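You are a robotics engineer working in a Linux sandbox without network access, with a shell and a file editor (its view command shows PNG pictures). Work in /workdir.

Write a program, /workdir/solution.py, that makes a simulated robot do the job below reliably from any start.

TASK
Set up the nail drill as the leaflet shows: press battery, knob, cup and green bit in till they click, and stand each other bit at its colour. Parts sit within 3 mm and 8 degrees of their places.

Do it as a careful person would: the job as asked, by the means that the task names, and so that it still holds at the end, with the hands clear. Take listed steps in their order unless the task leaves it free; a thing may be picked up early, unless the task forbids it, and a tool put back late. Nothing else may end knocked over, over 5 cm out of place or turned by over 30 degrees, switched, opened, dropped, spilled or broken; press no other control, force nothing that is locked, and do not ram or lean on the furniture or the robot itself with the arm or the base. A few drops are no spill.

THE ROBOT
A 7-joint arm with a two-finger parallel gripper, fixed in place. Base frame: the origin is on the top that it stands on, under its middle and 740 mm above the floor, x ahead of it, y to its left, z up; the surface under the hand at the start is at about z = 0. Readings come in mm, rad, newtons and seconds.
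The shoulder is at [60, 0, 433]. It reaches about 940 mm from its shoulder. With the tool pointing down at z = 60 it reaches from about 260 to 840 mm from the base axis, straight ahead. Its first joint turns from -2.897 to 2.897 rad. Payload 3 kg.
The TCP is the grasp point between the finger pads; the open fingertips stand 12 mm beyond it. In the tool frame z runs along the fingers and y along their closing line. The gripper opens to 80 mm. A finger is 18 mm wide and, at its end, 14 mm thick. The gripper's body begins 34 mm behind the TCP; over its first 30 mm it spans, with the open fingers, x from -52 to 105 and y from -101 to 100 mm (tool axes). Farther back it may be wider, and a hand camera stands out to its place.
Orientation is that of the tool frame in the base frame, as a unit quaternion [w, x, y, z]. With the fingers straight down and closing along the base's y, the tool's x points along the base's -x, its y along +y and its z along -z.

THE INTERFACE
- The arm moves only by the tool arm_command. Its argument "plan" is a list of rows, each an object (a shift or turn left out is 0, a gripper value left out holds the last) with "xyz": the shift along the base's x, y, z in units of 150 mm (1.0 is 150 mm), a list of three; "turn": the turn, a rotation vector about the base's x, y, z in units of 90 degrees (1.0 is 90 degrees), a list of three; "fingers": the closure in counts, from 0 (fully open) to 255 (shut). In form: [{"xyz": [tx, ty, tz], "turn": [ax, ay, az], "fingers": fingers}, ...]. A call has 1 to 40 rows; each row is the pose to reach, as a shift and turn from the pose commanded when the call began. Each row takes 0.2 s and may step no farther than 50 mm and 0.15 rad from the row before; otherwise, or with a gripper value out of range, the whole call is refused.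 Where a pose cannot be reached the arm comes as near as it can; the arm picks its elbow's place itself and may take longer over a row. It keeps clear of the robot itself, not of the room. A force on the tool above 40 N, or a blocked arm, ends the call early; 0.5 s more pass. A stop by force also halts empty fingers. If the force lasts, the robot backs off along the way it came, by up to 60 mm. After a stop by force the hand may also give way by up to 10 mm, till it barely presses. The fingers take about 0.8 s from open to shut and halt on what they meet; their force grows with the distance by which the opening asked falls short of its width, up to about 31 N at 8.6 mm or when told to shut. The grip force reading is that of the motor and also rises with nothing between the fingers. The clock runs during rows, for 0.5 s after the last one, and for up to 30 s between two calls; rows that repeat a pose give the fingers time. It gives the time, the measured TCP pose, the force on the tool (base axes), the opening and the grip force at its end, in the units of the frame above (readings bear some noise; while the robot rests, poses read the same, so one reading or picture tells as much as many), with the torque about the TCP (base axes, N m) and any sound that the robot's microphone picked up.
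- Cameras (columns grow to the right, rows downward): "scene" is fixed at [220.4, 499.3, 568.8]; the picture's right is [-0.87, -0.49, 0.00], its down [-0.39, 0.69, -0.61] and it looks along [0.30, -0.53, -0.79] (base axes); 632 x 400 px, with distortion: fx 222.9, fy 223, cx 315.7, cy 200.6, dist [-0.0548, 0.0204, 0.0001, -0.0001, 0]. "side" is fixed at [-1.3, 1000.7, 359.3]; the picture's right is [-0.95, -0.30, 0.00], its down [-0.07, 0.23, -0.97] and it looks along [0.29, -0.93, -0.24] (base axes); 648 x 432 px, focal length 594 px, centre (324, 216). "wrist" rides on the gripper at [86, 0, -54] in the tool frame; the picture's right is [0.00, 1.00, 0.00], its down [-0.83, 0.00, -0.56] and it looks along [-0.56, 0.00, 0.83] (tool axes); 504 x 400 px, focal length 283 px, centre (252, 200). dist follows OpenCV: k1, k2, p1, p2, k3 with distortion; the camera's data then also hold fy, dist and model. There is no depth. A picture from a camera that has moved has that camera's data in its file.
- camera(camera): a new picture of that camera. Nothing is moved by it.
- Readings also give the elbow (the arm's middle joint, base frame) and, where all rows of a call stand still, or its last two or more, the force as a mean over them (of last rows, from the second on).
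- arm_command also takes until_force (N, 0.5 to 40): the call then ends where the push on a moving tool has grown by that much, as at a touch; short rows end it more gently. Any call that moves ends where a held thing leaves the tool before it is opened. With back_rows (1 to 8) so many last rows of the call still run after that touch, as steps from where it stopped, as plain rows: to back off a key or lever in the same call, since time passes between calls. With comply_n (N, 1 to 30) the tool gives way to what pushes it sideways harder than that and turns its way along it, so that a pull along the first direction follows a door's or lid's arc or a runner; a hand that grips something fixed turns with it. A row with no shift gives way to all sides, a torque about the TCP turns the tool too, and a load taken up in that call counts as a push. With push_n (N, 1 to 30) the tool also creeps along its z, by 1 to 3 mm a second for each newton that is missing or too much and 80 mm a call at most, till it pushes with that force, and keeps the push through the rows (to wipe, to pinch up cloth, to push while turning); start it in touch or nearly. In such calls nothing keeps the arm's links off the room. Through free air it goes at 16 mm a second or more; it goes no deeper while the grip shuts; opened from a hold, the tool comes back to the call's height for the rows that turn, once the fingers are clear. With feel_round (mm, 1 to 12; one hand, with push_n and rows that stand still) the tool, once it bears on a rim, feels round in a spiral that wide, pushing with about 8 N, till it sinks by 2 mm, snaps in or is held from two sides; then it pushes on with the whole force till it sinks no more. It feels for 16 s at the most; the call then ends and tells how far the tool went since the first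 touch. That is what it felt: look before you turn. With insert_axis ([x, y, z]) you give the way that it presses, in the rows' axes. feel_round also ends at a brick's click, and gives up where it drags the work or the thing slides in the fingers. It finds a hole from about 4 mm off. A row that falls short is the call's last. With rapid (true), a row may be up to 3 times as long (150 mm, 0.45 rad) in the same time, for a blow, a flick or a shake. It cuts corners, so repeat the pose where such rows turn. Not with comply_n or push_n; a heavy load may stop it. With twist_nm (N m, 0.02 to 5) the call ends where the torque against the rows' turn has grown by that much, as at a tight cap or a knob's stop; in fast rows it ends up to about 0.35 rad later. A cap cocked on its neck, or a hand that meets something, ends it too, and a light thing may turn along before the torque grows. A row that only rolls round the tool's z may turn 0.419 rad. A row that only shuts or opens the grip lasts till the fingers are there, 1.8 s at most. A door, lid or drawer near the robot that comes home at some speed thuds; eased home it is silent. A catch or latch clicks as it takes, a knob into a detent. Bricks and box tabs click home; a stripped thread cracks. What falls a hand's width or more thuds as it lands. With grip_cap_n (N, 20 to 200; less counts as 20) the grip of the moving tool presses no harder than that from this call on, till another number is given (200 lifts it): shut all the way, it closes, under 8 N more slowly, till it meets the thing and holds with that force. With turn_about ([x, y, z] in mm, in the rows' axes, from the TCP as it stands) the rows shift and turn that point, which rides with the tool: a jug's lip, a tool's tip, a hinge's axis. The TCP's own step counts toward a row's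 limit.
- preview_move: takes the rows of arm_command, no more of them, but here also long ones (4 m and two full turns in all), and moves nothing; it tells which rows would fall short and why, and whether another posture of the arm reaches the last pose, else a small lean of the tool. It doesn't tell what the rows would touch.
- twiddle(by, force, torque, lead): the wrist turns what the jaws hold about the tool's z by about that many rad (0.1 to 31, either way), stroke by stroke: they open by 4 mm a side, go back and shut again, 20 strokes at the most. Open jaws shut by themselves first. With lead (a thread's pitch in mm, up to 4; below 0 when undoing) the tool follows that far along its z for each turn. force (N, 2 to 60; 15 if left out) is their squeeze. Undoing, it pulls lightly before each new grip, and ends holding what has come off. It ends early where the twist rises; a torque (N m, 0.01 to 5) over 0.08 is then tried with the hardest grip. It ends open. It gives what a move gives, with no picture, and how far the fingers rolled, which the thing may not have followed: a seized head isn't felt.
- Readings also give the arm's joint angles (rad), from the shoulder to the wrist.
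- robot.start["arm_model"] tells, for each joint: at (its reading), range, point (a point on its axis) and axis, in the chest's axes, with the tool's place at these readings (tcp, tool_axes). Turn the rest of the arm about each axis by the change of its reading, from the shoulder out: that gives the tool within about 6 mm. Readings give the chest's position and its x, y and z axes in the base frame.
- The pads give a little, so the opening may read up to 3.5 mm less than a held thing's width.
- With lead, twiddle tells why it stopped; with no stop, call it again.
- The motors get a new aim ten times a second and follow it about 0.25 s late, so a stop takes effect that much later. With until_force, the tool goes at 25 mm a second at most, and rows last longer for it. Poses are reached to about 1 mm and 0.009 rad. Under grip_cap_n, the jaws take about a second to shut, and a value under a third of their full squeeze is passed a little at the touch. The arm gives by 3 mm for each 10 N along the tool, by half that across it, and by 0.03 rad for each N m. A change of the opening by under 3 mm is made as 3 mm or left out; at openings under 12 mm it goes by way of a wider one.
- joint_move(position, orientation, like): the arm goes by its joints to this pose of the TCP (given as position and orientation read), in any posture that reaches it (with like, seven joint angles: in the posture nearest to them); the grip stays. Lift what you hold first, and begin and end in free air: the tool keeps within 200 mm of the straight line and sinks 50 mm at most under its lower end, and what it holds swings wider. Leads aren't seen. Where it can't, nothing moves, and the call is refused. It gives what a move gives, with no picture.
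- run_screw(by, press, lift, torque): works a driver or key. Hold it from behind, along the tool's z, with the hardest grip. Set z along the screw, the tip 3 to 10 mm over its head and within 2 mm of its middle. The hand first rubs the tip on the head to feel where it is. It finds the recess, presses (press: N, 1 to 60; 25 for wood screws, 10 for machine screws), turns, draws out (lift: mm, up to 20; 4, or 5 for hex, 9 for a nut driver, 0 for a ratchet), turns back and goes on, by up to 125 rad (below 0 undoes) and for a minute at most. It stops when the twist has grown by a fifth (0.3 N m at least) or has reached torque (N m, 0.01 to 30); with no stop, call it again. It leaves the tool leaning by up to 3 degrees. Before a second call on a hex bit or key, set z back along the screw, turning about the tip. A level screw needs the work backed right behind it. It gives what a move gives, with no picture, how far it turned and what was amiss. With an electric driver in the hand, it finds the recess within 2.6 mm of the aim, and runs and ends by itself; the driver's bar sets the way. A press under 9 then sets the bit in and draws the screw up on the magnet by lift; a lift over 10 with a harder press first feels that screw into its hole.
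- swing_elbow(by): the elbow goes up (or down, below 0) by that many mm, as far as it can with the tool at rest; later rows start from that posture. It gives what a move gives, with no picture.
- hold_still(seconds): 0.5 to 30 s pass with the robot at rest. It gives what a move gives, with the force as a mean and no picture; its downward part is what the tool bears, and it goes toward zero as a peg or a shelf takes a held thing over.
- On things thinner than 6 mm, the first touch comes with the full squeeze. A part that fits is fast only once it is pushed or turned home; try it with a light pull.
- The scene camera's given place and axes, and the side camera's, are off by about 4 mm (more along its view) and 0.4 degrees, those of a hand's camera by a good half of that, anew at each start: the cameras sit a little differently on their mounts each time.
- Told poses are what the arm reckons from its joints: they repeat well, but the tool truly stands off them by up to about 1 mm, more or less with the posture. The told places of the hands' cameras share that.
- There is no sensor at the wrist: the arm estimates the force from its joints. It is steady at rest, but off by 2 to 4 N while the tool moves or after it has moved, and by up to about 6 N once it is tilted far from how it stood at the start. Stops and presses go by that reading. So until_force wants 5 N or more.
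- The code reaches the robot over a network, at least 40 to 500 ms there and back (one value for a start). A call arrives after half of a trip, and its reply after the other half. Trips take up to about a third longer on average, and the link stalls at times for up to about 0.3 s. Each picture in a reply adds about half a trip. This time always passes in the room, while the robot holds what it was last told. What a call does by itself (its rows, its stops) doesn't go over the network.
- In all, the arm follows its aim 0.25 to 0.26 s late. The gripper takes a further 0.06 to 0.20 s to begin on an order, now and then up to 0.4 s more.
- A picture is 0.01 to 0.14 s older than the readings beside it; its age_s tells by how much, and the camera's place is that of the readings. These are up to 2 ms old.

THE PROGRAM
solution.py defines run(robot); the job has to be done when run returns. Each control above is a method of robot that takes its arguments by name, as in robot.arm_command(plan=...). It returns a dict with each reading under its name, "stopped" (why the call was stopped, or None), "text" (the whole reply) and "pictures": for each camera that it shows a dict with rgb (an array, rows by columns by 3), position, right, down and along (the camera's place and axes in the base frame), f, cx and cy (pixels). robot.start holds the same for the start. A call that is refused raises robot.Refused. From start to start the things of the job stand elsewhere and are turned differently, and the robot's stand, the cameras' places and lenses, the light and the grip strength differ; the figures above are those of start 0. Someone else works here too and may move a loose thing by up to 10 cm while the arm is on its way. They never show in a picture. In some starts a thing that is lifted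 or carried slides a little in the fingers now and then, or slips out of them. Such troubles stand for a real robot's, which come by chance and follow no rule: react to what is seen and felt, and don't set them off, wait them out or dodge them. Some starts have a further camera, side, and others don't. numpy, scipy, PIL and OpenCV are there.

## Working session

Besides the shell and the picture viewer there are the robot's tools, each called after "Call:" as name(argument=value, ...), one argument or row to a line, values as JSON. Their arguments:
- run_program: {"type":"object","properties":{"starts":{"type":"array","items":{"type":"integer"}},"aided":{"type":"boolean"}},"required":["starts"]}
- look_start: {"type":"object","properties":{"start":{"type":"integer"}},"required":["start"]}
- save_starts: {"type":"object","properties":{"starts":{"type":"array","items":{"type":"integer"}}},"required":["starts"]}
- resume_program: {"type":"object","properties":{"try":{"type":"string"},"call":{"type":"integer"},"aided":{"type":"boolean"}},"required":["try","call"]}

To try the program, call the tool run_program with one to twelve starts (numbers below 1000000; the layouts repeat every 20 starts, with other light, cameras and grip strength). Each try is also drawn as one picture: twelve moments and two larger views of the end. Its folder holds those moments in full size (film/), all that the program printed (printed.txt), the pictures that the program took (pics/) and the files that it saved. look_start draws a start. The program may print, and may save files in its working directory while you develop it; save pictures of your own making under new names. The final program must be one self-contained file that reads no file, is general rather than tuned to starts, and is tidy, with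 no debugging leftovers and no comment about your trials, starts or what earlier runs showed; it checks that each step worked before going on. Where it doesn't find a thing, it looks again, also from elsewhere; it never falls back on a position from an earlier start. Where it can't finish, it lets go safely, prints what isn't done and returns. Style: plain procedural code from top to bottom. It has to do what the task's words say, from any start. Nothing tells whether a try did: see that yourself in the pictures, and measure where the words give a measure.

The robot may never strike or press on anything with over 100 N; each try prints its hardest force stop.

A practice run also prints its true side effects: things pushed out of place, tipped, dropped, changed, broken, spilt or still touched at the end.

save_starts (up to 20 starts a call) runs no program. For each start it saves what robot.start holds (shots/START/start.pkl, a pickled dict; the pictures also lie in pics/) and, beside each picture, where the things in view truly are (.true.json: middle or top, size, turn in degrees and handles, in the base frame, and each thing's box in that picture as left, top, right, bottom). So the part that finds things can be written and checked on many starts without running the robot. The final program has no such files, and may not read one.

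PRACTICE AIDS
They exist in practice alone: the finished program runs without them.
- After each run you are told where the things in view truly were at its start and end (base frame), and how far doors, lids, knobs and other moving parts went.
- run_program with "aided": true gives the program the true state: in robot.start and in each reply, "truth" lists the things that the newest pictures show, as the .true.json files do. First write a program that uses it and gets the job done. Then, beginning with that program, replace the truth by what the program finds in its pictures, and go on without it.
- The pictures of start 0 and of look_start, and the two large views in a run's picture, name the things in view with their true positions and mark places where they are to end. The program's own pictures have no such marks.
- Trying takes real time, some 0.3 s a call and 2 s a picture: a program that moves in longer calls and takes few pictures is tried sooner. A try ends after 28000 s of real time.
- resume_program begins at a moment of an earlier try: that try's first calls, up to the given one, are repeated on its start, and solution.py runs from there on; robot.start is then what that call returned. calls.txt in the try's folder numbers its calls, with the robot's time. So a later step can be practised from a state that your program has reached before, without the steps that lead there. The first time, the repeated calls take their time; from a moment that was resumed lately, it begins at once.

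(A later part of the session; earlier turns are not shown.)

```bash
cd /workdir; cat src/i_job.py
```

```text
# ---------------------------------------------------------------- taking and placing

# Where to try next when a part lands beside its way in: along and across the line of sight, in steps.
TRIES = [(0, 0), (1, 0), (-1, 0), (0, 1), (0, -1), (2, 0), (-2, 0), (1, 1), (-1, -1), (1, -1), (-1, 1)]
PATIENCE = 7


def go_to(plan):
    if not plan:
        raise Failed('the hand has no room')
    if not travel(plan['posture']):
        state['missed'].append(plan['posture'])
        raise Failed('the arm found no way')


def measure_hold(view, *guesses, trust=1.0):
    """Finds how the held part sits in the fingers: as it was gripped, unless the picture is clearly against that.

    With less trust in the grip, the part may more readily have slid, and also across its length.
    """
    name, hand = state['held'], tool()
    pivot = apply(inverse(state['grasped']), PAD)
    pose, rows = fit(name, compose(hand, state['grasped']), [view], (0.3, 0.6, 0.3, 2, 1, 1), axes=hand[1], pivot=pivot)
    best = merit(rows) + trust * (0.3 * max(merit(rows), 0) + 5), pose, rows
    starts = [(guess, pivot, 1.5) for guess in guesses]
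    for slide, swivel in grid([0, -4, 4, -9, 9], [0, -0.2, 0.2, -0.45, 0.45]):
        rotation = turn(Y * swivel) @ state['grasped'][1]
        starts.append(((PAD - rotation @ (pivot + Z * slide), rotation), pivot + Z * slide, 0.25 / trust ** 2))
    for start, point, across in starts:
        axes = hand[1] @ frame(start[1][:, 2], np.cross(Y, start[1][:, 2]))
        pose, rows = fit(name, compose(hand, start), [view], (across, 1, 2, 3, 4, 3), (9, 6, 4, 2, 2), axes, point)
        if merit(rows) > best[0] and len(rows) > 12:
            best = merit(rows), pose, rows
            state['grasped'] = compose(inverse(hand), pose)
    if len(best[2]) > 12 and support(best[2]).mean() < 0.2:
        raise Failed(f'the {name} is not seen in the fingers')
    state['hold'] = compose(inverse(hand), best[1])


def pick(name, plan):
    """Takes a part and lifts it clear."""
    set_fingers(plan['opening'])
    go_to(plan)
    start, grip, views = state['aim'], Z * PARTS[name]['grip'], []
    rise, lay = lift_for(name, things[name]), is_lying(name)
    try:
        for distance in (28, 6, 0):
            views.append(look())
            pose = refine(name, views)
            grasp = shifted(plan['stance'], (apply(pose, grip) - apply(things[name], grip)) * (1, 1, 0))
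            tips = apply(grasp, finger_points(gap()))
            if distance or size_of(name)[1] > 15 or (tips[:, 2] - ground_under(tips)).min() > 2.5:
                feel_to(backed(grasp, distance))
            else:
                feel_to(shifted(grasp, 2 * Z), 2)
                glide(shifted(grasp, -4 * Z), 0.7, until_force=5)
                glide(shifted(grasp, Z * (tool()[0][2] + 0.7 - grasp[0][2])))
        set_fingers(0)
        position, rotation = compose(inverse(tool()), pose)
        squared = frame(rotation[:, 2] * (1, 0, 1), rotation[:, 0])
        middle = (position + rotation @ grip) * (1, 0, 1)
        if not 0.5 * size_of(name)[1] < gap() < width_in(name, (position, rotation)) + 3:
            lose(name)
    except Failed:
        set_fingers(plan['opening'])
        glide(start, 5, until_force=10)
        raise
    del things[name]
    state['held'], state['origin'] = name, pose
    state['hold'] = state['grasped'] = middle - squared @ grip, squared
    try:
        feel_to(shifted(state['aim'], Z * rise), 3, 12)
    except Failed:
        state['failures'][name] += 2
        state['held'], state['lost'] = None, True
        set_fingers(plan['opening'])
        glide(backed(state['aim'], 40), 5, until_force=10)
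        raise Failed(f'the {name} did not come away') from None
    feel_to(backed(state['aim'], 40), 6, 12)
    measure_hold(snapshot(), (middle - rotation @ grip, rotation), state['hold'], trust=0.6 if lay else 1)


def let_go(opening, rise=0):
    """Eases off, rises by so much, opens the fingers and draws them back."""
    name = state['held']
    glide(shifted(state['aim'], Z * ((tool()[0] - state['aim'][0])[2] + rise)), 2)
    things[name], state['held'] = compose(tool(), state['hold']), None
    set_fingers(opening)
    glide(backed(state['aim'], STAND_OFF), 6, until_force=12)


def over_seat(name, height):
    """The tool's pose that has the held part this high over its seat, turned as little as can be."""
    seat = seat_of(name)
    rotation = state['aim'][1] @ state['hold'][1]
    if name == 'battery':
        rotation = frame(Z, seat[1][:, 0] * (seat[1][:, 0] @ rotation[:, 0]))
    return compose((apply(seat, Z * height), frame(seat[1][:, 2], rotation[:, 0])), inverse(state['hold']))


def push_in(name, goal, rim):
    """Pushes the tool down towards a pose till the part is home; false if it is held up this high over it."""
    axis, idle = seat_of(name)[1][:, 2], np.array(state['reading']['force'])
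    glide(shifted(goal, -axis), 1.5, until_force=6)
    for _ in range(PARTS[name]['depth'] + 25):
        push, left = (state['reading']['force'] - idle) @ axis, (tool()[0] - goal[0]) @ axis
        if clicked():
            break
        if left > rim and push > 7:
            return False
        if left < -6 or push > (32 if PARTS[name]['clicks'] else 5 if left < 3 else 10):
            break
        glide(shifted(state['aim'], -axis), 1)
    return True


def clicked():
    return 'snap' in state['heard'] or 'click' in state['heard']


def press(name):
    """Presses with the shut fingers on a part that stands in its seat; true if it clicks."""
    seat = seat_of(name)
    hold = Z * (TIP + size_of(name)[2]), frame(-Z)
    plan = best_stance(name, seat, hold, 30, False)
    set_fingers(0)
    go_to(plan)
    state['heard'] = ''
    push_in(name, plan['stance'], 30)
    glide(shifted(plan['stance'], Z * 50), 5)
    return clicked()


def place(name):
    """Brings the held part to its seat, puts it in and lets go of it."""
    base, depth, views = base_of(name), PARTS[name]['depth'], []
    plan = best_stance(name, seat_of(name), state['hold'], depth + HOVER, False)
    go_to(plan)
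    state['brought'].add(name)
    try:
        for height in (10, 4, 3):
            views.append(look())
            things[base] = refine(base, views)
            measure_hold(views[-1])
            feel_to(over_seat(name, depth + height), 3)
        sight = frame(Z, seat_of(name)[0] - eye_of(views[-1])[0])
        state['heard'] = ''
        for along, across in TRIES:
            aside = sight @ (along, across, 0) * PARTS[name]['play']
            feel_to(shifted(over_seat(name, depth + 3), aside), 2)
            if push_in(name, shifted(over_seat(name, 0), aside), depth - 3):
                break
            glide(shifted(state['aim'], Z * 7), 3)
            measure_hold(look(), trust=0.4)
        else:
            raise Failed(f'the {name} did not find its way in')
        if not clicked() and not is_end_on(state['hold']):
            offset = offset_from_seat(name, [snapshot()])
            if offset is None or offset > depth - 5:
                raise Failed(f'the {name} did not go in')
    except Failed:
        if state['held']:
            glide(shifted(state['aim'], Z * (depth + 10)), 3, until_force=15)
        raise
    let_go(plan['opening'])
    finish(name, clicked())


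def finish(name, fast):
    """Makes sure that a part in its seat is all the way home."""
    if PARTS[name]['clicks'] and not fast:
        fast = press(name)
        if not fast:
            print(f'No click was heard from the {name}.')
    things[name], view = seat_of(name), snapshot()
    offset = offset_from_seat(name, [view])
    if (is_gone(name, [view]) or (offset or 0) > 4) if fast else (offset is None or abs(offset) > 2):
        if not inspect_seat(name) or abs(things[name][0] - seat_of(name)[0]).max() > 2.5:
            lose(name)
    things[name] = seat_of(name)
    state['seated'].append(name)


def put_down(places=()):
    """Lays the held part down: in one of these poses, else on the open mat, else where it was taken from."""
    name = state['held']
    for pose in (*places, *free_places(name, 30), state['origin']):
        plan = best_stance(name, pose, state['hold'], HOVER, False)
        if plan and travel(plan['posture']):
            if glide(shifted(plan['stance'], Z * 6), 4, until_force=6):
                glide(shifted(plan['stance'], -Z * 12), 1, until_force=5)
            let_go(plan['opening'], abs(tool()[1][2, 1]) * (plan['opening'] - gap()) / 2)
            inspect(name, things[name])
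            return
    raise Failed(f'there was no place to put the {name} down')


def drag(name):
    """Draws a lying part out of a tight place, in the groove between the fingertips."""
    plan = plan_drag(name)
    set_fingers(size_of(name)[1] / 2)
    go_to(plan)
    refine(name, [look()])
    if glide(shifted(plan['stance'], Z * 8), until_force=8) and not glide(shifted(plan['stance'], -Z * 7), 0.7, until_force=5):
        glide(shifted(state['aim'], -2.5 * Z), 1)
        glide(shifted(state['aim'], plan['shift']), 2, until_force=15)
    glide(backed(state['aim'], STAND_OFF), 6, until_force=12)
    inspect(name, shifted(things[name], plan['shift'] / 2))


def is_lying(name, degrees=18):
    return name in things and angle_between(things[name][1][:, 2], Z) > degrees


def prepare(name):
    """Gives the plan to take a part to its seat. A lying part is first moved, if that makes it much easier."""
    plan, places = plan_ahead(name, things[name]), []
    for _ in range(5):
        if not is_lying(name) or (plan and plan['cost'] < AWKWARD):
            break
        places = places or good_places(name)
        better = [pose for cost, pose in places if not plan or cost < plan['cost'] - 4][:5]
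        move = better and plan_pick(name, things[name], rough_holds(name, things[name]), better, HOVER)
        if move:
            pick(name, move)
            put_down([move['goal'], *better])
        elif better and not plan and (is_lying(name, 60) or state['shyness'] > 1):
            drag(name)
        else:
            break
        if name not in things:
            raise Failed(f'the {name} was lost from sight')
        plan = plan_ahead(name, things[name])
    return plan


def install(name):
    """Gets a part from wherever it is into its place."""
    if state['lost'] or (name not in things and name != state['held']):
        take_stock()
    if base_of(name) not in things or (name not in things and name != state['held']):
        raise Failed(f'the {name} or its place was not found')
    if state['held']:
        measure_hold(snapshot())
        return place(name)
    offset = apply(inverse(seat_of(name)), things[name][0])
    if np.linalg.norm(offset[:2]) < 2.5 and offset[2] < (PARTS[name]['depth'] - 4 if PARTS[name]['clicks'] else 2):
        return finish(name, False)
    plan = prepare(name)
    if not plan:
        raise Failed(f'the hand cannot get at the {name}')
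    pick(name, plan)
    place(name)


def attempt(step, *arguments):
    """Runs a step; false, with a word on why, if it fails."""
    try:
        step(*arguments)
    except (Failed, state['robot'].Refused) as trouble:
        print(f'Trouble: {trouble}.')
        return False
    return True


def next_part():
    """The part whose turn it is. Of the loose bits, those that lie flat need the most room on the dock and go first."""
    waiting, failures = [name for name in PARTS if name not in state['seated']], state['failures']
    if waiting[0] not in RINGS:
        return waiting[0]
    return min(waiting, key=lambda name: (name != state['held'], failures[name] >= PATIENCE,
                                          failures[name] - 3 * is_lying(name, 60), is_lying(name)))


def run(robot):
    failures = dict.fromkeys(PARTS, 0)
    state.update(robot=robot, reading=robot.start, heard='', held=None, hold=None, walls=[], azimuths=[50, 15, -20],
                 mount=upright(0, 0, 0), calibrated=False, lost=True, alarms=[], seated=[], shyness=0,
                 brought=set(), doubted=[], missed=[], failures=failures)
    state['aim'] = tool()
    glide(shifted(tool(), Z * (430 - tool()[0][2]) - 40 * unit((tool()[0] - SHOULDER) * (1, 1, 0))), 30)
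    any(attempt(take_stock) for _ in range(4))
    for name in BITS:
        if is_lying(name) and not state['held'] and not state['lost']:
            attempt(prepare, name)
    while len(state['seated']) < len(PARTS):
        if state['lost']:
            attempt(take_stock)
        name = next_part()
        if failures[name] >= PATIENCE:
            break
        state['shyness'] = failures[name]
        if state['held'] and (state['held'] != name or failures[name] in (2, 4) and not state['lost']):
            attempt(put_down)
        if not attempt(install, state['held'] or name):
            failures[name] += 1
        elif len(state['seated']) == len(PARTS):
            attempt(measure_dock)
    if state['held']:
        attempt(put_down)
    overview(15)
    waiting = [name for name in PARTS if name not in state['seated']]
    print('Not done: ' + ', '.join(waiting) if waiting else 'The nail drill is set up.')
```

```bash
cd /workdir; cat src/e_see.py src/f_find.py
```

```text
# ---------------------------------------------------------------- seeing

# Hue, its leeway, and the saturations at which the colour begins to count and counts in full.
HUES = {'red': (358, 10, 0.38, 0.55), 'pink': (346, 24, 0.15, 0.26), 'orange': (22, 10, 0.38, 0.5),
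        'yellow': (51, 12, 0.42, 0.6), 'green': (135, 30, 0.3, 0.5), 'blue': (232, 22, 0.25, 0.45),
        'wood': (43, 17, 0.12, 0.2)}


def ramp(value, none, full):
    return np.clip((value - none) / (full - none), 0, 1)


def light_level(image):
    """For each pixel, how bright the brighter things around it are."""
    value = cv2.medianBlur(image.max(2), 5)
    return cv2.GaussianBlur(cv2.dilate(value, np.ones((35, 35))), (0, 0), 10) + 0.01


def snapshot():
    """A picture of the hand's camera, with what is needed to measure in it."""
    picture = state['robot'].camera(camera='wrist')['pictures']['wrist']
    image = np.asarray(picture['rgb'], np.float32) / 255
    axes = Rotation.from_matrix(np.array([picture['right'], picture['down'], picture['along']]).T).as_matrix()
    return dict(image=image, level=light_level(image), told=(np.array(picture['position'], float), axes),
                focal=picture['f'], centre=np.array([picture['cx'], picture['cy']]) - 0.5, gap=gap(),
                held={state['held']: compose(tool(), state['hold'])} if state['held'] else {})


def eye_of(view):
    return compose(view['told'], state['mount'])


def project(view, points):
    local = apply(inverse(eye_of(view)), points)
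    return view['focal'] * local[..., :2] / np.maximum(local[..., 2:], 1) + view['centre']


def rays(view, pixels):
    local = (np.asarray(pixels, float) - view['centre']) / view['focal']
    return unit(np.concatenate([local, np.ones_like(local[..., :1])], -1)) @ eye_of(view)[1].T


def in_picture(view, pixels, border=3):
    return ((pixels > border) & (pixels < np.array(view['image'].shape[1::-1]) - 1 - border)).all(-1)


def sample(image, pixels):
    return cv2.remap(image, pixels.astype(np.float32), None, cv2.INTER_LINEAR, borderMode=cv2.BORDER_REPLICATE)


def likeness(colour, rgb, level):
    """How much, from 0 to 1, the pixels of an image look like a colour."""
    rgb = rgb * state['balance'] + np.float32(0.004)
    hue, saturation, value = cv2.split(cv2.cvtColor(rgb, cv2.COLOR_RGB2HSV))
    if colour in HUES:
        middle, leeway, none, full = HUES[colour]
        like = ramp(abs((hue - middle + 180) % 360 - 180), 1.3 * leeway, 0.7 * leeway) * ramp(saturation, none, full)
        if colour in ('wood', 'pink'):
            like *= np.maximum(ramp(saturation, 0.58, 0.46), ramp(abs(hue - 330), 20, 14))
        return like * ramp(value, 0.04, 0.08)
    if colour == 'black':
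        return ramp(value / level, 0.68, 0.45) * ramp(saturation, 0.55, 0.4)
    green = np.log(rgb[..., 1] ** 2 / (rgb[..., 0] * rgb[..., 2]))
    if colour == 'mat':
        return ramp(green, 0.09, 0.15) * ramp(abs(hue - 150), 85, 65) * ramp(saturation, 0.4, 0.3)
    return ramp(green, 0.18, 0.11) * ramp(saturation, 0.22, 0.14) * ramp(value / level, 0.25, 0.4)


def picture_likeness(view, colour):
    return likeness(colour, cv2.GaussianBlur(view['image'], (0, 0), 0.8), view['level'])


FINGER = [piece('black', grid([-9, 9], [0, 14], [-5, TIP])),
          piece('metal', np.vstack([grid([-9, 9], [9, 14], [-2, TIP]), grid([-11, 11], [17, 28], [-24])])),
          piece('metal', np.vstack([grid([-11, 11], [17, 28], [-24]), grid([-12, 12], [0, 30], [-34])]))]
PLATE = piece('black', grid([-173, 173], [-173, 173], [-15, 15]))


def solids(view, *but):
    """What may stand in a view's way: (pose, piece, margin)."""
    hand = compose(eye_of(view), inverse(CAMERA))
    found = [(compose(hand, (Y * side * view['gap'] / 2, np.diag([side, side, 1.0]))), each, 0.7)
             for side in (1, -1) for each in FINGER]
    found.append((STAND[0][:2], PLATE, 3))
    return found + [(pose, each, 1 if name in PARTS else -1.2)
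                    for name, pose in {**things, **view['held']}.items() if name not in but for each in SHAPES[name]]


def hidden(view, points, solids_):
    """Which points the camera cannot see because of these solids."""
    eye, blocked = eye_of(view)[0], np.zeros(len(points), bool)
    directions = unit(points - eye)
    for pose, each, margin in solids_:
        middle = apply(pose, each['middle']) - eye
        aside = (middle @ middle) - np.maximum(directions @ middle, 0) ** 2
        near = np.flatnonzero(~blocked & (aside < (each['radius'] + 3) ** 2))
        if len(near):
            normals = each['planes'][:, :3] @ pose[1].T
            outside = normals @ (eye - pose[0]) + each['planes'][:, 3] - margin
            closing = (eye - points[near]) @ normals.T + 1e-9
            share = outside / closing
            enters = np.where(closing > 0, share, 0).max(1)
            blocked[near] = (enters < np.where(closing < 0, share, 1).min(1)) & (enters < 0.999)
    return blocked


def outline(name, pose, view, others):
    """The visible outline of a thing: for each piece its colour, points, their pixels and outward normals."""
    found = []
    for each in SHAPES[name]:
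        corners = apply(pose, each['corners'])
        if (apply(inverse(eye_of(view)), corners)[:, 2] < 10).any():
            continue
        pixels = project(view, corners)
        hull = cv2.convexHull(pixels.astype(np.float32), returnPoints=False)[:, 0]
        hull = np.r_[hull, hull[0]]
        sides = np.diff(pixels[hull], axis=0)
        along = np.r_[0, np.cumsum(np.linalg.norm(sides, axis=1))]
        marks = np.arange(0.5, along[-1], max(2, along[-1] / 160))
        points = np.stack([np.interp(marks, along, corners[hull, k]) for k in range(3)], 1)
        normals = unit(sides[np.searchsorted(along, marks) - 1, ::-1] * (1, -1))
        pixels = project(view, points)
        own = [(pose, other, -0.05) for other in SHAPES[name] if other is not each]
        keep = in_picture(view, pixels) & (points[:, 2] > -3) & ~hidden(view, points, others + own)
        for beside, near in ((2, others + own), (-2, others)):
            alike = [(at, other, max(margin, 0)) for at, other, margin in near if other['colour'] == each['colour']]
            keep &= ~hidden(view, eye_of(view)[0] + 3000 * rays(view, pixels + beside * normals), alike)
        if keep.any():
            found.append((each['colour'], points[keep], pixels[keep], normals[keep]))
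    return found


def nearest_edges(view, colour, pixels, normals, reach):
    """How far along each normal a colour ends in the picture, and how clearly (0 to 1)."""
    steps = np.arange(-reach - 4.5, reach + 2.6, 0.5)
    line = pixels[:, None] + normals[:, None] * steps[:, None]
    rgb = sum(sample(view['image'], line + side * (normals[:, None, ::-1] * (1, -1))) for side in (-1, 0, 1)) / 3
    change = np.linalg.norm(rgb[:, 4:] - rgb[:, :-4], axis=2)
    before, here, after = change[:, 6:-4], change[:, 7:-3], change[:, 8:-2]
    clearness = ramp(here / (rgb[:, 9:-5].mean(2) + 0.1), 0.05, 0.3) * (here >= np.maximum(before, after))
    if colour in ('metal', 'hollow'):
        clearness *= 0.6
    else:
        like = likeness(colour, rgb, sample(view['level'], pixels[:, None]))
        if colour == 'grey':
            own = np.median(sample(view['image'], (pixels + pixels.mean(0))[None] / 2)[0], 0)
            like *= ramp(np.linalg.norm(rgb - own, axis=2) / (np.linalg.norm(own) + 0.1), 0.12, 0.05)
        clearness *= np.maximum(like[:, 5:-9], 0.8 * like[:, :-14]) * (1 - 0.8 * like[:, 13:-1])
    preference = clearness * here ** 0.3 * np.exp(-0.5 * (steps[9:-5] / reach) ** 2)
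    best = np.arange(len(pixels)), preference.argmax(1)
    nudge = (after[best] - before[best]) / (4 * here[best] - 2 * before[best] - 2 * after[best] + 1e-6)
    return steps[9:-5][best[1]] + 0.5 * np.clip(nudge, -0.5, 0.5), clearness[best]


def measure(name, pose, view, others, reach):
    """Compares a thing's outline with a picture.

    Gives rows of: the point (3), the pixels gained per mm that it moves (3), the pixels that are missing,
    how clear the edge is and the weight that the row deserves among its likes.
    """
    rows = [np.zeros((0, 9))]
    for colour, points, pixels, normals in outline(name, pose, view, others):
        missing, clearness = nearest_edges(view, colour, pixels, normals, reach)
        slant = -(normals * (pixels - view['centre'])).sum(1)
        depth = apply(inverse(eye_of(view)), points)[:, 2:]
        gain = np.c_[normals * view['focal'], slant] @ eye_of(view)[1].T / depth
        rows.append(np.c_[points, gain, missing, clearness, (normals @ normals.T > 0.9).sum(1) ** -0.6])
    return np.vstack(rows)


def firmness(rows, missing, reach):
    """The weights of measured rows in a fit, with little say for those that disagree."""
    return rows[:, 7] * rows[:, 8] / (1 + (missing / (0.25 * reach)) ** 2) / (0.2 * reach) ** 2


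def support(rows):
    """For each measured row, how well the picture bears the outline out."""
    return rows[:, 7] * np.exp(-0.5 * (rows[:, 6] / 1.2) ** 2)


def fit(name, pose, views, leeway, reaches=(6, 4, 2.5, 2, 2), axes=np.eye(3), pivot=None):
    """Lays a thing's shape over its outline in some views.

    leeway: how far it may shift (mm) and turn (degrees) along and about the axes. Gives the pose and its rows.
    """
    pivot = SHAPES[name][0]['middle'] if pivot is None else pivot
    stiffness = np.diag(np.r_[leeway[:3], np.radians(leeway[3:]), 0.3] ** -2.0)
    others = [solids(view, name) for view in views]
    start, change = pose, np.zeros(7)
    for reach in reaches:
        rows = np.vstack([measure(name, pose, view, around, reach) for view, around in zip(views, others)])
        levers = np.cross(rows[:, :3] - apply(pose, pivot), rows[:, 3:6])
        slopes = np.c_[rows[:, 3:6] @ axes, levers @ axes, np.ones(len(rows))]
        wanted = rows[:, 6] + slopes[:, :6] @ change[:6]
        for ease in (3, 1.5, 1):
            weighted = slopes.T * firmness(rows, (wanted - slopes @ change) / ease, reach)
            change = np.linalg.solve(weighted @ slopes + stiffness, weighted @ wanted)
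        rotation = turn(axes @ change[3:6]) @ start[1]
        pose = apply(start, pivot) + axes @ change[:3] - rotation @ pivot, rotation
    rows[:, 6] = wanted - slopes @ change
    return pose, rows


def calibrate(views):
    """Finds how the camera truly sits on the hand, and the dock's pose with it, from views of the dock."""
    stiffness = np.diag(np.array([2, 2, 4, 0.004, 0.004, 0.004, 20, 20, 0.5, 0.2]) ** -2.0)
    start, change, state['mount'] = things['dock'], np.zeros(10), upright(0, 0, 0)
    for reach in (9, 7, 5, 3, 2, 2):
        rows, slopes = [], []
        for view in views:
            own = measure('dock', things['dock'], view, solids(view, 'dock'), reach)
            own = own[own[:, 2] > things['dock'][0][2] - 1]
            (eye, axes), points, gain = eye_of(view), own[:, :3], own[:, 3:6]
            rows.append(own)
            slopes.append(np.c_[-gain @ axes, np.cross(eye - points, gain) @ axes,
                                gain, np.cross(points - things['dock'][0], gain)[:, 2]])
        rows, slopes = np.vstack(rows), np.vstack(slopes)
        wanted = rows[:, 6] + slopes @ change
        for ease in (3, 1.5, 1):
            weighted = slopes.T * firmness(rows, (wanted - slopes @ change) / ease, reach) / 4
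            change = np.linalg.solve(weighted @ slopes + stiffness, weighted @ wanted)
        state['mount'] = change[:3], turn(change[3:6])
        things['dock'] = start[0] + change[6:9], turn(Z * change[9]) @ start[1]


# ---------------------------------------------------------------- finding things in pictures

CELL = 4.0
PLAN_X, PLAN_Y = np.arange(-500, 1000, CELL), np.arange(-900, 1000, CELL)


def around(length, width):
    points = grid(np.linspace(-1, 1, 5), np.linspace(-1, 1, 7))
    return points[abs(points).max(1) == 1] * (length / 2, width / 2)


# What tells the large things from above: the height of their origin, then (colour, height, places, weight).
BOARD_MARKS = 20, [('wood', 20, around(152, 222), 1), ('wood', 20, around(80, 110), 0.5), ('mat', 0, around(200, 270), 1)]
MARKS = {
    'leaflet': (0, [('mat', 0, grid([-14], np.linspace(-200, 200, 11)), 1), ('mat', 0, grid([0], [-228, 228]), 1.5)]
                + [('white', z, grid([z * 0.577], np.linspace(-200, 200, 9)), 1) for z in (12, 80, 160)]),
    'dock': (40, [('white', 40, around(150, 96), 0.4), ('mat', 0, around(220, 160), 0.3), ('pink', 40, [(56, 22)], 4)]
             + [(colour, 40, [at], 4) for colour, at in RINGS.items()]),
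    'first board': BOARD_MARKS,
    'second board': BOARD_MARKS}


def balance_colours(views):
    """Sets the white balance by the pale green mat."""
    logs = np.log(np.vstack([cv2.blur(view['image'], (5, 5))[::4, ::4].reshape(-1, 3) for view in views]) + 0.004)
    tints = (logs - logs[:, 1:2])[(abs(logs[:, 0] - logs[:, 2]) < 0.25) & (logs[:, 1] > -1.5)]
    green = -tints.sum(1)
    mat = np.median(tints[green > np.percentile(green, 70)], 0)
    for _ in range(8):
        mat = tints[np.linalg.norm(tints - mat, axis=1) < 0.04].mean(0)
    state['balance'] = (np.exp(-mat) * (0.87, 1, 0.93)).astype(np.float32)


def uncovered(view, solids_):
    """A mask of the pixels that show none of these solids."""
    mask = np.ones(view['image'].shape[:2], np.float32)
    for pose, each, _ in solids_:
        corners = apply(pose, each['corners'])
        if (apply(inverse(eye_of(view)), corners)[:, 2] > 10).any():
            cv2.fillConvexPoly(mask, cv2.convexHull(np.clip(project(view, corners), -2e4, 2e4).astype(np.int32)), 0)
    return cv2.erode(mask, np.ones((5, 5)))


def from_above(views, colour, height):
    """A map of a level: from 1 where the views show this colour to -1 where they show another; 0 where unseen."""
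    points = grid(PLAN_X, PLAN_Y, [height]).reshape(len(PLAN_X), -1, 3)
    total, count = 0, 0.01
    for view in views:
        pixels = np.clip(project(view, points), -9, 9999)
        seen = in_picture(view, pixels) * sample(uncovered(view, solids(view, *things)), pixels)
        total, count = total + seen * (2 * sample(picture_likeness(view, colour), pixels) - 1), count + seen
    return (total / count).astype(np.float32)


def mat_edges(views):
    """The edges of as much of the mat as the views show: their outward directions and distances."""
    mat = cv2.erode((from_above(views, 'mat', 0) > 0.6).astype(np.uint8), np.ones((7, 7)))
    _, labels, stats, _ = cv2.connectedComponentsWithStats(mat)
    cells = np.argwhere((mat > 0) & (stats[labels, cv2.CC_STAT_AREA] > 300))
    if len(cells) < 3:
        raise Failed('the mat was not found')
    corners = cv2.convexHull((cells * CELL + (PLAN_X[0], PLAN_Y[0])).astype(np.float32))
    edges = ConvexHull(cv2.approxPolyDP(corners, 12, True)[:, 0]).equations
    return edges[:, :2], -edges[:, 2]


def inside_mat(points):
    """How far points lie within the mat's edges."""
    outward, distances = state['mat']
    return (distances - points[..., :2] @ outward.T).min(-1)


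def walls_round_mat():
    """Walls along the mat's edges, but for those beside the robot."""
    return [block((np.r_[outward * (distance + 505), 0], frame(Z, np.r_[outward, 0])), (1000, 4000, 4000))
            for outward, distance in zip(*state['mat']) if distance - outward @ SHOULDER[:2] > 300]


def merit(rows):
    """How strongly pictures speak for a pose: borne out outline counts for it, the rest against it."""
    return (support(rows) - 0.22).sum()


def is_there(rows):
    return len(rows) > 12 and support(rows).mean() > 0.3


def search_large(name, views):
    """The likeliest pose of the leaflet, the dock or a board."""
    height, marks = MARKS[name]
    maps = [cv2.GaussianBlur(cv2.dilate(from_above(views, colour, z), np.ones((3 if len(places) == 1 else 1,) * 2)),
                             (0, 0), 0.7) for colour, z, places, _ in marks]
    cells = grid(PLAN_X, PLAN_Y, [10])
    taken = inside_mat(cells) < 45
    for other in list(MARKS)[:list(MARKS).index(name)]:
        taken |= distance_to(blocks_of(other, things[other])[0], cells) < 45
    best = -np.inf, None
    for yaw in np.arange(0, 2 * np.pi, 0.06):
        score = -1000 * taken.reshape(maps[0].shape).astype(np.float32)
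        for level, (_, _, places, weight) in zip(maps, marks):
            for shift in np.rint(np.asarray(places) @ turn(Z * yaw)[:2, :2].T / CELL).astype(int):
                score += weight * np.roll(level, -shift, (0, 1))
        if score.max() > best[0]:
            i, j = np.unravel_index(score.argmax(), score.shape)
            best = score.max(), upright(PLAN_X[i], PLAN_Y[j], height, yaw)
    return fit(name, best[1], views, (10, 10, 0.3, 0.01, 0.01, 4), (10, 8, 6, 4, 2, 2))[0]


def spots(name, views, count):
    """Places where the views agree on a patch of the part's colour and size."""
    main = SHAPES[name][0]
    responses, points = [], []
    for view in views:
        others = solids(view, name)
        alike = [solid for solid in others if solid[1]['colour'] == main['colour'] and solid[1] is not PLATE]
        alike += [(things['leaflet'], SHAPES['leaflet'][0], 0)] * ('leaflet' in things) + others[:2 * len(FINGER)]
        like = picture_likeness(view, main['colour']) * uncovered(view, alike)
        size = view['focal'] * np.sort(np.ptp(main['corners'], axis=0))[1] / eye_of(view)[0][2]
        response = cv2.GaussianBlur(like, (0, 0), 0.3 * size) - cv2.GaussianBlur(like, (0, 0), size)
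        responses.append(response)
        peaks = np.argwhere((response == cv2.dilate(response, np.ones((int(size) | 1,) * 2))) & (response > 0.08))
        for peak in peaks[np.argsort(-response[tuple(peaks.T)])[:25]]:
            eye, ray = eye_of(view)[0], rays(view, peak[::-1])
            if ray[2] < -0.3:
                points.append(eye + np.outer((np.arange(4, 90, 3.0) - eye[2]) / ray[2], ray))
    if not points:
        return []
    points = np.vstack(points)
    points = points[inside_mat(points) > -30]
    total, seen_by = np.zeros(len(points)), np.zeros(len(points))
    for view, response in zip(views, responses if len(points) else []):
        pixels = np.clip(project(view, points), -9, 9999)
        seen = in_picture(view, pixels) & ~hidden(view, points, solids(view, name))
        total, seen_by = total + seen * sample(response, pixels[None])[0], seen_by + seen
    scores = total / (seen_by + 0.7) - 0.0005 * abs(points[:, 2] - 35)
    found = []
    while len(found) < count and len(points) and scores.max() > 0.04:
        found.append(points[scores.argmax()])
        scores[np.linalg.norm((points - found[-1]) * (1, 1, 0.4), axis=1) < main['radius'] * 1.2] = 0
    return found


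def attitudes(name):
    """The ways that a part may stand or lie."""
    headings = heading(np.arange(12) * np.pi / 6)
    if name == 'battery':
        return [frame(z, x) for level in headings[:6] for z, x in ((Z, level), (level, Z), (level, np.cross(Z, level)))]
    leaning = [frame(level + Z * rise) for rise in (-0.5, 1) for level in headings[::2]]
    return [np.eye(3), frame(-Z)] + [frame(level) for level in headings] + leaning


def ground_under(points):
    """The height of the mat, the board or the dock that lies under each point."""
    ground = 0
    for name in ('dock', *BOARDS):
        if name in things:
            over = (abs(apply(inverse(things[name]), points)[..., :2]) < size_of(name)[:2] / 2).all(-1)
            ground = np.maximum(ground, things[name][0][2] * over)
    return ground


def floating(name, pose):
    """How far a part in this pose would float over what bears it: in a board's hole if it can, and out of it."""
    corners = apply(pose, corners_of(name))
    ground = ground_under(corners)
    height = (corners[:, 2] - ground).min()
    in_hole = pose[1][2, 2] > 0.95 and 0 < ground.min() < 30
    return np.array([height + PARTS[name]['sunk'] * in_hole, height])


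def search_part(name, views, count=9, guesses=()):
    """The poses of a part that the views speak for, the likeliest first, each with its merit."""
    def worth(found):
        return merit(found[1]) / (1 + (abs(floating(name, found[0])).min() / (0.03 * distance)) ** 2)

    main, candidates = SHAPES[name][0], []
    groups = [[(spot - rotation @ main['middle'], rotation) for rotation in attitudes(name)]
              for spot in spots(name, views, count)]
    groups = [[shifted(pose, -Z * floating(name, pose)[0]) for pose in group] for group in groups]
    for group in [[guess] for guess in guesses] + groups:
        spot = apply(group[0], main['middle'])
        near = [view for view in views if in_picture(view, project(view, spot))]
        if not near:
            continue
        distance = np.mean([np.linalg.norm(eye_of(view)[0] - spot) for view in near])
        coarse = np.clip((1600 + 60 * main['radius']) / distance, 5, 18)
        tried = [fit(name, pose, near, (8, 8, 3, 10, 10, 15), (coarse, 0.6 * coarse)) for pose in group]
        poses = [pose for pose, _ in sorted(tried, key=worth)[-6:]]
        best = max((fit(name, pose, near, (5, 5, 5, 15, 15, 15), (6, 4, 2, 2)) for pose in poses), key=worth)
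        if name == 'battery':
            upended = compose(best[0], (2 * main['middle'], turn(X * np.pi)))
            best = max(best, fit(name, upended, near, (2, 2, 2, 3, 3, 3), (3, 2, 2)), key=worth)
        if is_there(best[1]) and abs(floating(name, best[0])).min() < 0.04 * distance:
            candidates.append((worth(best) * support(best[1]).mean(), best[0]))
            if candidates[-1][0] > 30 and len(group) > 1:
                break
    return sorted(candidates, key=lambda each: -each[0])
```

```bash
cd /workdir; cat src/g_look.py src/h_plan.py
```

```text
# ---------------------------------------------------------------- looking about

def camera_pose(eye, along, down):
    """The tool's pose that has its camera at a place, looking one way."""
    return compose((eye, frame(along, np.cross(down, along))), inverse(CAMERA))


def overview(azimuth, radius=215, height=490, lean=0.33):
    """A picture from high above the mat, in a list that is empty if the arm cannot get there."""
    outward = heading(np.radians(azimuth))
    eye = SHOULDER * (1, 1, 0) + radius * outward + height * Z
    found = easy_postures(camera_pose(eye, lean * outward - Z, outward))
    return [snapshot()] if len(found) and travel(found[strain(found).argmin()]) else []


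def first_survey():
    """Pictures of the whole mat. They also tell the colours' balance and where walls may be."""
    views = [view for azimuth in state['azimuths'] for view in overview(azimuth)]
    if not views:
        raise Failed('the arm could not rise to look about')
    balance_colours(views)
    for farther in ((-55, -90, -125), (85, 120)):
        for azimuth in farther:
            state['mat'] = mat_edges(views)
            if inside_mat(SHOULDER + 430 * heading(np.radians(azimuth))) < 0:
                break
            views += overview(azimuth)
            state['azimuths'].append(azimuth)
    state['mat'] = mat_edges(views)
    state['walls'] = walls_round_mat()
    return views


def survey():
    """Pictures of the whole mat, from other places each time."""
    if not state['walls']:
        return first_survey()
    return [view for azimuth in sorted(state['azimuths']) for view in
            overview(azimuth + dice.uniform(-12, 12), dice.uniform(190, 290), dice.uniform(440, 500), dice.uniform(0.1, 0.35))]


def views_of(point, distance, count, *but):
    """Pictures of a place from different sides, past all but these things."""
    views, blocks, screens = [], obstacles() + [LOW_AIR], obstacles(*but)
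    for _ in range(count):
        choices = []
        for _ in range(250):
            sides, farther = heading(dice.uniform(0, 2 * np.pi, 2)), dice.uniform() ** 2
            along = unit(sides[0] * dice.uniform(0.2, 1) - Z)
            eye = point - along * distance * (1 + farther)
            found = easy_postures(camera_pose(eye, along, sides[1]))
            if len(found) and clearance(np.linspace(point - 25 * along, eye, 20)[None], 6, screens)[0] > 0:
                alike = sum(max(0, 1 - angle_between(along, eye_of(view)[1][:, 2]) / 50) for view in views)
                costs = strain(found) + 0.1 * ((found - joints()) ** 2).sum(1) + 6 * alike + 4 * farther
                choices.append((costs.min(), found[costs.argmin()]))
        for _, posture in sorted(choices, key=lambda each: each[0]):
            if spare_room(posture[None], blocks)[0] > 20 and travel(posture):
                views.append(snapshot())
                break
    if not views:
        raise Failed('the camera could not get near')
    return views


def is_gone(name, views):
    """Whether views show that a thing is no longer where it was."""
    rows = fit(name, things[name], views, (3, 3, 1.5, 2, 2, 2), (10, 6, 3, 2))[1]
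    return len(rows) > (25 if name in PARTS else 45) and support(rows).mean() < 0.15


def lose(name):
    things.pop(name)
    state['seated'] = [each for each in state['seated'] if each != name]
    state['lost'] = True
    raise Failed(f'the {name} is not where it was')


def look():
    """A picture that has to agree with what is known of the things in it."""
    view = snapshot()
    for name in things:
        below = unit(middle_of(name, things[name]) - eye_of(view)[0])[2] < -0.2
        if below and name not in state['seated'] and state['alarms'].count(name) < 3 and is_gone(name, [view]):
            state['alarms'].append(name)
            lose(name)
    return view


def refine(name, views):
    """Improves the pose of a thing from views near by."""
    leeway, pivot = (2, 2, 1, 2, 2, 2), None
    if name in MARKS:
        leeway = 0.7, 0.7, 0.4, 0.01, 0.01, 0.5
    elif name in state['seated']:
        leeway, pivot = (0.4, 0.4, 0.5, 1.5, 1.5, 1), np.zeros(3)
    elif name in ('battery', 'knob') and things[name][1][2, 2] > 0.995:
        leeway = 2, 2, 1, 0.2, 0.2, 2
    pose, rows = fit(name, things[name], views, leeway, pivot=pivot)
    if len(rows) < 12 or support(rows).mean() < 0.2:
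        lose(name)
    return pose


def settled(name, pose, views):
    """A part's pose made to agree with how such a part stands or lies."""
    def grounded(rotation):
        turned = apply(pose, middle) - rotation @ middle, rotation
        return shifted(turned, -Z * min(floating(name, turned), key=abs))

    middle = SHAPES[name][0]['middle']
    if abs(floating(name, pose)).min() > 4:
        return pose
    if pose[1][2, 2] > 0.985:
        lean = 2 if name in RINGS else 0.3
        return fit(name, grounded(frame(Z, pose[1][:, 0])), views, (2, 2, 0.2, lean, lean, 3))[0]
    pose = fit(name, grounded(pose[1]), views, (2, 2, 0.3, 3, 3, 3))[0]
    on_side = lying(name, unit(pose[1][:, 2] * (1, 1, 0)))
    return grounded(on_side if name != 'battery' and angle_between(on_side[:, 2], pose[1][:, 2]) < 4 else pose[1])


def inspect(name, guess):
    """Looks closely at where a part seems to be; true if it is found there or near by."""
    for _ in range(2):
        things[name] = guess
        views = views_of(middle_of(name, guess), 130 + 0.6 * size_of(name)[2], 2, name)
        found = search_part(name, views, 2, [guess])
        if found and found[0][0] > 18:
            things[name] = settled(name, found[0][1], views)
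            if not any(is_gone(name, [view]) for view in views):
                return True
        found = search_part(name, views[-1:], 2)
        if not found or found[0][0] < 12:
            break
        guess = found[0][1]
    del things[name]
    return False


def track_down(name, guesses, views):
    """Looks closely at a part's likely places; then, as glare may spoil some views, at what single views suggest."""
    if not any(inspect(name, guess) for guess in guesses[:3]):
        found = sorted((each for view in views for each in search_part(name, [view], 4)), key=lambda each: -each[0])
        fresh = [pose for _, pose in found if all(np.linalg.norm(middle_of(name, pose) - middle_of(name, guess)) > 30
                                                  for guess in guesses[:3])]
        any(inspect(name, guess) for guess in fresh[:2])


def offset_from_seat(name, views):
    """How far the views show a part to stand over its seat; None if they don't show it there."""
    seat = seat_of(name)
    tried = [fit(name, shifted(seat, Z * rise), views, (0.6, 0.6, 4, 2, 2, 2), (9, 6, 4, 2, 2), pivot=np.zeros(3))
             for rise in (0, 5, 10)]
    pose, rows = max(tried, key=lambda each: merit(each[1]))
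    if len(rows) > 12 and support(rows).mean() > 0.2 and angle_between(pose[1][:, 2], seat[1][:, 2]) < 8:
        if np.linalg.norm((pose[0] - seat[0])[:2]) < 2.5:
            return pose[0][2] - seat[0][2]
    return None


def inspect_seat(name):
    """Looks closely at a part's seat; true if the part is in it, if only part of the way."""
    if base_of(name) not in things:
        return False
    offset = offset_from_seat(name, views_of(middle_of(name, seat_of(name)), 150, 2, name, base_of(name)))
    if offset is not None:
        things[name] = shifted(seat_of(name), Z * offset)
    return offset is not None


def move_with_dock():
    for name in PARTS:
        if name in state['seated'] and base_of(name) in things:
            things[name] = seat_of(name)


def measure_dock():
    """Measures the dock and what sits on it from near by. The first time, this also tells how the camera sits."""
    views = views_of(things['dock'][0], 190, 2 if state['calibrated'] else 6, 'dock', *state['seated'])
    if not state['calibrated']:
        calibrate(views)
    things['dock'] = refine('dock', views)
    if any(is_gone('dock', [view]) for view in views):
        lose('dock')
    state['calibrated'] = True
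    move_with_dock()
    for name in state['seated']:
        if is_gone(name, views):
            lose(name)


def take_stock():
    """Finds all things whose places are not known, or no longer right."""
    state['doubted'] = [name for name in state['brought'] if name not in things and name != state['held']]
    views = survey()
    gone = [name for name in things if is_gone(name, views)]
    for name in set(gone) - set(state['seated']):
        del things[name]
    moved = [name for name in MARKS if name not in things]
    for name in moved:
        things[name] = search_large(name, views)
    move_with_dock()
    guesses = {}
    for name in ('handpiece', 'cup', 'battery', 'knob', 'green', 'red', 'blue', 'yellow', 'black'):
        if name not in things and name != state['held']:
            guesses[name] = [pose for _, pose in search_part(name, views)]
            things.update({name: pose for pose in guesses[name][:1]})
    try:
        if 'dock' in moved or set(gone) & set(state['seated']):
            measure_dock()
        for name in set(moved) - {'dock'}:
            things[name] = fit(name, things[name], views, (5, 5, 0.2, 0.01, 0.01, 2))[0]
        for name in list(guesses):
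            things.pop(name, None)
            if not (name in state['doubted'] and inspect_seat(name)):
                track_down(name, guesses[name], views)
            del guesses[name]
    finally:
        for name in guesses:
            things.pop(name, None)
    state['lost'], state['doubted'] = False, []


# ---------------------------------------------------------------- choosing grasps

PAD = 4 * Z
STAND_OFF = 60
HOVER = 22
AWKWARD = 12


def is_end_on(hold):
    """Whether the camera looks along a part in this hold, so that its head hides its tip."""
    return angle_between(hold[1][:, 2], CAMERA[0] - hold[0]) < 16


def square_holds(name):
    """Ways to hold a part between the pads (its pose in the tool's frame), each with what speaks against it."""
    found = []
    for slant in np.arange(-150, 151, 7.5):
        axis = turn(Y * np.radians(slant)) @ -Z
        for roll in (0, np.pi / 2) if name == 'battery' else (0,):
            hold = PAD - axis * PARTS[name]['grip'], frame(axis, np.cross(Y, axis)) @ turn(Z * roll)
            found.append((abs(slant) / 20 + max(-slant, 0) / 40 + 4 * is_end_on(hold) + roll, hold))
    return found


def rough_holds(name, pose):
    """Ways to hold a part that only serve to move it: also askew in the fingers, or off their middle."""
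    found = [(0, hold) for _, hold in square_holds(name)]
    for _ in range(0 if name == 'battery' else 600):
        tilt, (along, aside) = dice.uniform(-1, 1), dice.uniform(-1, 1, 2) * (6, 1.5)
        rotation = turn(Z * dice.uniform(0, 2 * np.pi)) @ frame(-Z) @ turn(Y * tilt)
        hand = apply(pose, Z * (PARTS[name]['grip'] + along)) - rotation @ (PAD + Y * aside), rotation
        hold = compose(inverse(hand), (pose[0], frame(pose[1][:, 2], Z)))
        if abs(hold[1][1, 2]) < 0.72:
            found.append((0.5 + 6 * hold[1][1, 2] ** 2 + abs(along) / 5 + abs(aside), hold))
    return found


def width_in(name, hold):
    """How wide a part is between the pads, a thin shank aside."""
    corners = corners_of(name)
    return np.ptp(apply(hold, corners[np.hypot(corners[:, 0], corners[:, 1]) > 1.8])[:, 1])


def stances(name, pose, hold, opening, taking):
    """The tool's poses that have a part in this hold, raised a little where the fingers would meet the ground."""
    if name == 'battery':
        rotations = pose[1] @ spin(2, np.array([0, np.pi])) @ hold[1].T
    else:
        rotations = frame(pose[1][:, 2], Z) @ spin(2, np.arange(24) * np.pi / 12) @ hold[1].T
    positions = pose[0] - rotations @ hold[0]
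    tips = carried((positions, rotations), finger_points(opening))
    rises = np.maximum(ground_under(tips) + 1.2 - tips[..., 2], 0).max(1)
    in_pad = apply(hold, Z * PARTS[name]['grip']) - PAD - rotations[:, 2] * rises[:, None]
    good = abs(in_pad).max(1) < 6.5 if taking else rises < 5
    return (positions + np.outer(rises, Z))[good], rotations[good]


def route(poses, blocks):
    """A posture for the first pose from which the arm goes straight on through the others: (cost, posture)."""
    found = easy_postures(poses[0])
    if not len(found):
        return np.inf, None
    costs = strain(found) + 0.1 * np.maximum(20 - arm_clearance(found, blocks), 0)
    best = np.inf, None
    for _ in range(3):
        if costs.min() > best[0]:
            break
        path = [found[costs.argmin()]]
        for pose in poses[1:]:
            path.append(None if path[-1] is None else follow(path[-1], pose))
        if path[-1] is not None and limit_room(np.array(path)).min() > 0.03:
            spare = arm_clearance(np.array(path), blocks).min()
            if spare > 0:
                cost = strain(np.array(path)).max() + 0.1 * max(20 - spare, 0)
                best = min(best, (cost, path[0]), key=lambda each: each[0])
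        costs[abs(found - path[0]).max(1) < 0.4] = np.inf
    return best


def lift_for(name, pose):
    """How far a part has to rise before it is free."""
    return 8 + max(0, -floating(name, pose)[1])


def best_stance(name, pose, hold, rise, taking, limit=np.inf):
    """How the hand best takes a part at a pose, or leaves it there; None if there is no way under the limit's cost.

    The empty hand comes or goes along its fingers. The part goes straight up, or comes straight down, by rise.
    """
    blocks, best = obstacles(name), None
    way = [(STAND_OFF, 0), (0, 0), (0, rise), (40, rise)] if taking else [(0, rise), (0, 0), (STAND_OFF, 0)]
    steps = np.vstack([(0, 0)] + [np.linspace(a, b, 4) for a, b in zip(way, way[1:])])
    for play, handicap in ((14, 0), (9, 1.5), (6, 3)):
        opening = width_in(name, hold) + play
        if handicap > limit or opening > 78:
            continue
        positions, rotations = stances(name, pose, hold, opening, taking)
        spares = np.full(len(positions), 40.0)
        for back, up in steps:
            free = spares > 0
            if free.any():
                poses = positions[free] - rotations[free, :, 2] * back + Z * up, rotations[free]
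                spares[free] = np.minimum(spares[free], hand_clearance(poses, opening, blocks))
        ranked = []
        for stance, spare in zip(zip(positions, rotations), spares):
            crowding = handicap + 0.4 * max(10 - spare, 0) + state['shyness'] * dice.uniform()
            found = postures(stance) if spare > 0 and crowding < limit else []
            if len(found):
                ranked.append((crowding + strain(found).min(), crowding, stance))
        for least, crowding, stance in sorted(ranked, key=lambda each: each[0]):
            if least < limit - 0.3:
                cost, posture = route([backed(shifted(stance, Z * up), back) for back, up in way], blocks)
                if cost + crowding < limit:
                    limit = cost + crowding
                    best = dict(cost=limit, stance=stance, posture=posture, opening=opening)
    return best


def plan_pick(name, pose, holds, goals, rise):
    """How best to take a part from a pose so that it can be left at one of some others; None if there is no way."""
    best, limit = None, np.inf
    for cost, hold in sorted(holds, key=lambda each: each[0]):
        if cost > limit - 0.3 or apply(hold, corners_of(name))[:, 2].min() < -29:
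            continue
        taking = best_stance(name, pose, hold, lift_for(name, pose), True, limit - cost)
        for goal in goals if taking else []:
            spent = cost + taking['cost']
            leaving = best_stance(name, goal, compose(inverse(taking['stance']), pose), rise, False, limit - spent)
            if leaving:
                limit = spent + leaving['cost']
                best = dict(taking, cost=limit, goal=goal)
    return best


def plan_to_seat(name, pose):
    return plan_pick(name, pose, square_holds(name), [seat_of(name)], PARTS[name]['depth'] + HOVER)


def plan_ahead(name, pose):
    """The plan to take a part from a pose to its seat, once the parts before it are in theirs."""
    known = dict(things)
    for other in list(PARTS)[:list(PARTS).index(name)]:
        if other not in RINGS:
            things[other] = seat_of(other)
    plan = plan_to_seat(name, pose)
    things.clear()
    things.update(known)
    return plan


def lying(name, level):
    """The rotation that a part comes to rest in on its side, heading this way."""
    corners = corners_of(name) - Z * 0.63 * size_of(name)[2]
    rotations = [frame(level + Z * rise, np.cross(Z, level)) for rise in np.linspace(-0.25, 0.25, 21)]
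    return max(rotations, key=lambda rotation: (corners @ rotation[2]).min())


def resting(name, spot, rotation):
    """The pose of a part that rests at a spot."""
    pose = spot - rotation @ SHAPES[name][0]['middle'], rotation
    return shifted(pose, -Z * floating(name, pose)[1])


def free_places(name, count):
    """Poses for a part to rest in on the open mat."""
    spots_ = SHOULDER * (1, 1, 0) + heading(dice.uniform(-2, 2, 800)) * dice.uniform(330, 600, (800, 1))
    room = np.min([distance_to(each, spots_ + 20 * Z) for each in obstacles(name) if each is not TABLE], 0)
    room = np.minimum(room, inside_mat(spots_))
    for index, spot in enumerate(spots_[np.argsort(-np.minimum(room, 140), kind='stable')[:count]]):
        level = turn(Z * dice.uniform(-1.7, 1.7)) @ unit((SHOULDER - spot) * (1, 1, 0))
        stands = name in ('battery', 'knob') and index % 2 == 0
        yield resting(name, spot, frame(Z, level) if stands else lying(name, level))


def board_places(name):
    """Poses for a bit to lie in on a board, its head towards an edge, where the hand can come at it from low down."""
    for board in BOARDS if name in BITS else ():
        for edge in np.array([(52, 0, 0), (-52, 0, 0), (0, 87, 0), (0, -87, 0)]):
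            level = things[board][1] @ turn(Z * dice.uniform(-0.6, 0.6)) @ unit(edge)
            yield resting(name, apply(things[board], edge), lying(name, level))


def good_places(name):
    """Resting places from which a part can be taken to its seat, each with the cost of that, the best first."""
    places = [(plan_ahead(name, pose), pose) for pose in (*board_places(name), *free_places(name, 10))]
    return sorted([(plan['cost'], pose) for plan, pose in places if plan], key=lambda each: each[0])


def plan_drag(name):
    """How the fingertips best bear on a lying part and draw it towards more room; None if there is no way."""
    blocks, corners = obstacles(name), apply(things[name], corners_of(name))
    width = size_of(name)[1]
    top = apply(things[name], Z * PARTS[name]['grip']) + Z * width / 2
    shifts = np.vstack([0 * Z, 35 * heading(np.arange(24) * np.pi / 12)])
    room = sum(np.min([distance_to(each, top + shifts + Z * up) for each in blocks if each is not TABLE], 0)
               for up in (0, 50))
    for shift in shifts[np.argsort(-room)][:(room > room[0]).sum()]:
        swept = corners + np.linspace(0 * Z, shift, 8)[:, None] + 3 * Z
        spares = clearance(swept, 0, blocks)
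        if spares.min() < min(spares[0], 1) - 0.5:
            continue
        leans = heading(dice.uniform(0, 2 * np.pi, 1500)) * dice.uniform(0, 0.9, (1500, 1))
        rotations = turn(leans) @ spin(2, dice.uniform(0, 2 * np.pi, 1500)) @ frame(-Z)
        positions = top - rotations[:, :, 2] * TIP
        offsets = [shift * share - 2 * Z for share in (0, 0.3, 0.6, 1)] + [-rotations[:, :, 2] * back for back in (20, 60)]
        spares = np.min([hand_clearance((positions + offset, rotations), width / 2, blocks) for offset in offsets], 0)
        costs = np.linalg.norm(leans, axis=1) + 4 * abs(rotations[:, 2, 1]) - 2 * abs(rotations[:, :, 1] @ unit(shift))
        for index in [index for index in np.argsort(costs) if spares[index] > 0][:30]:
            stance = positions[index], rotations[index]
            end = shifted(stance, shift)
            posture = route([backed(stance, STAND_OFF), stance, end, backed(end, STAND_OFF)], blocks)[1]
            if posture is not None:
                return dict(stance=stance, posture=posture, shift=shift)
    return None
```

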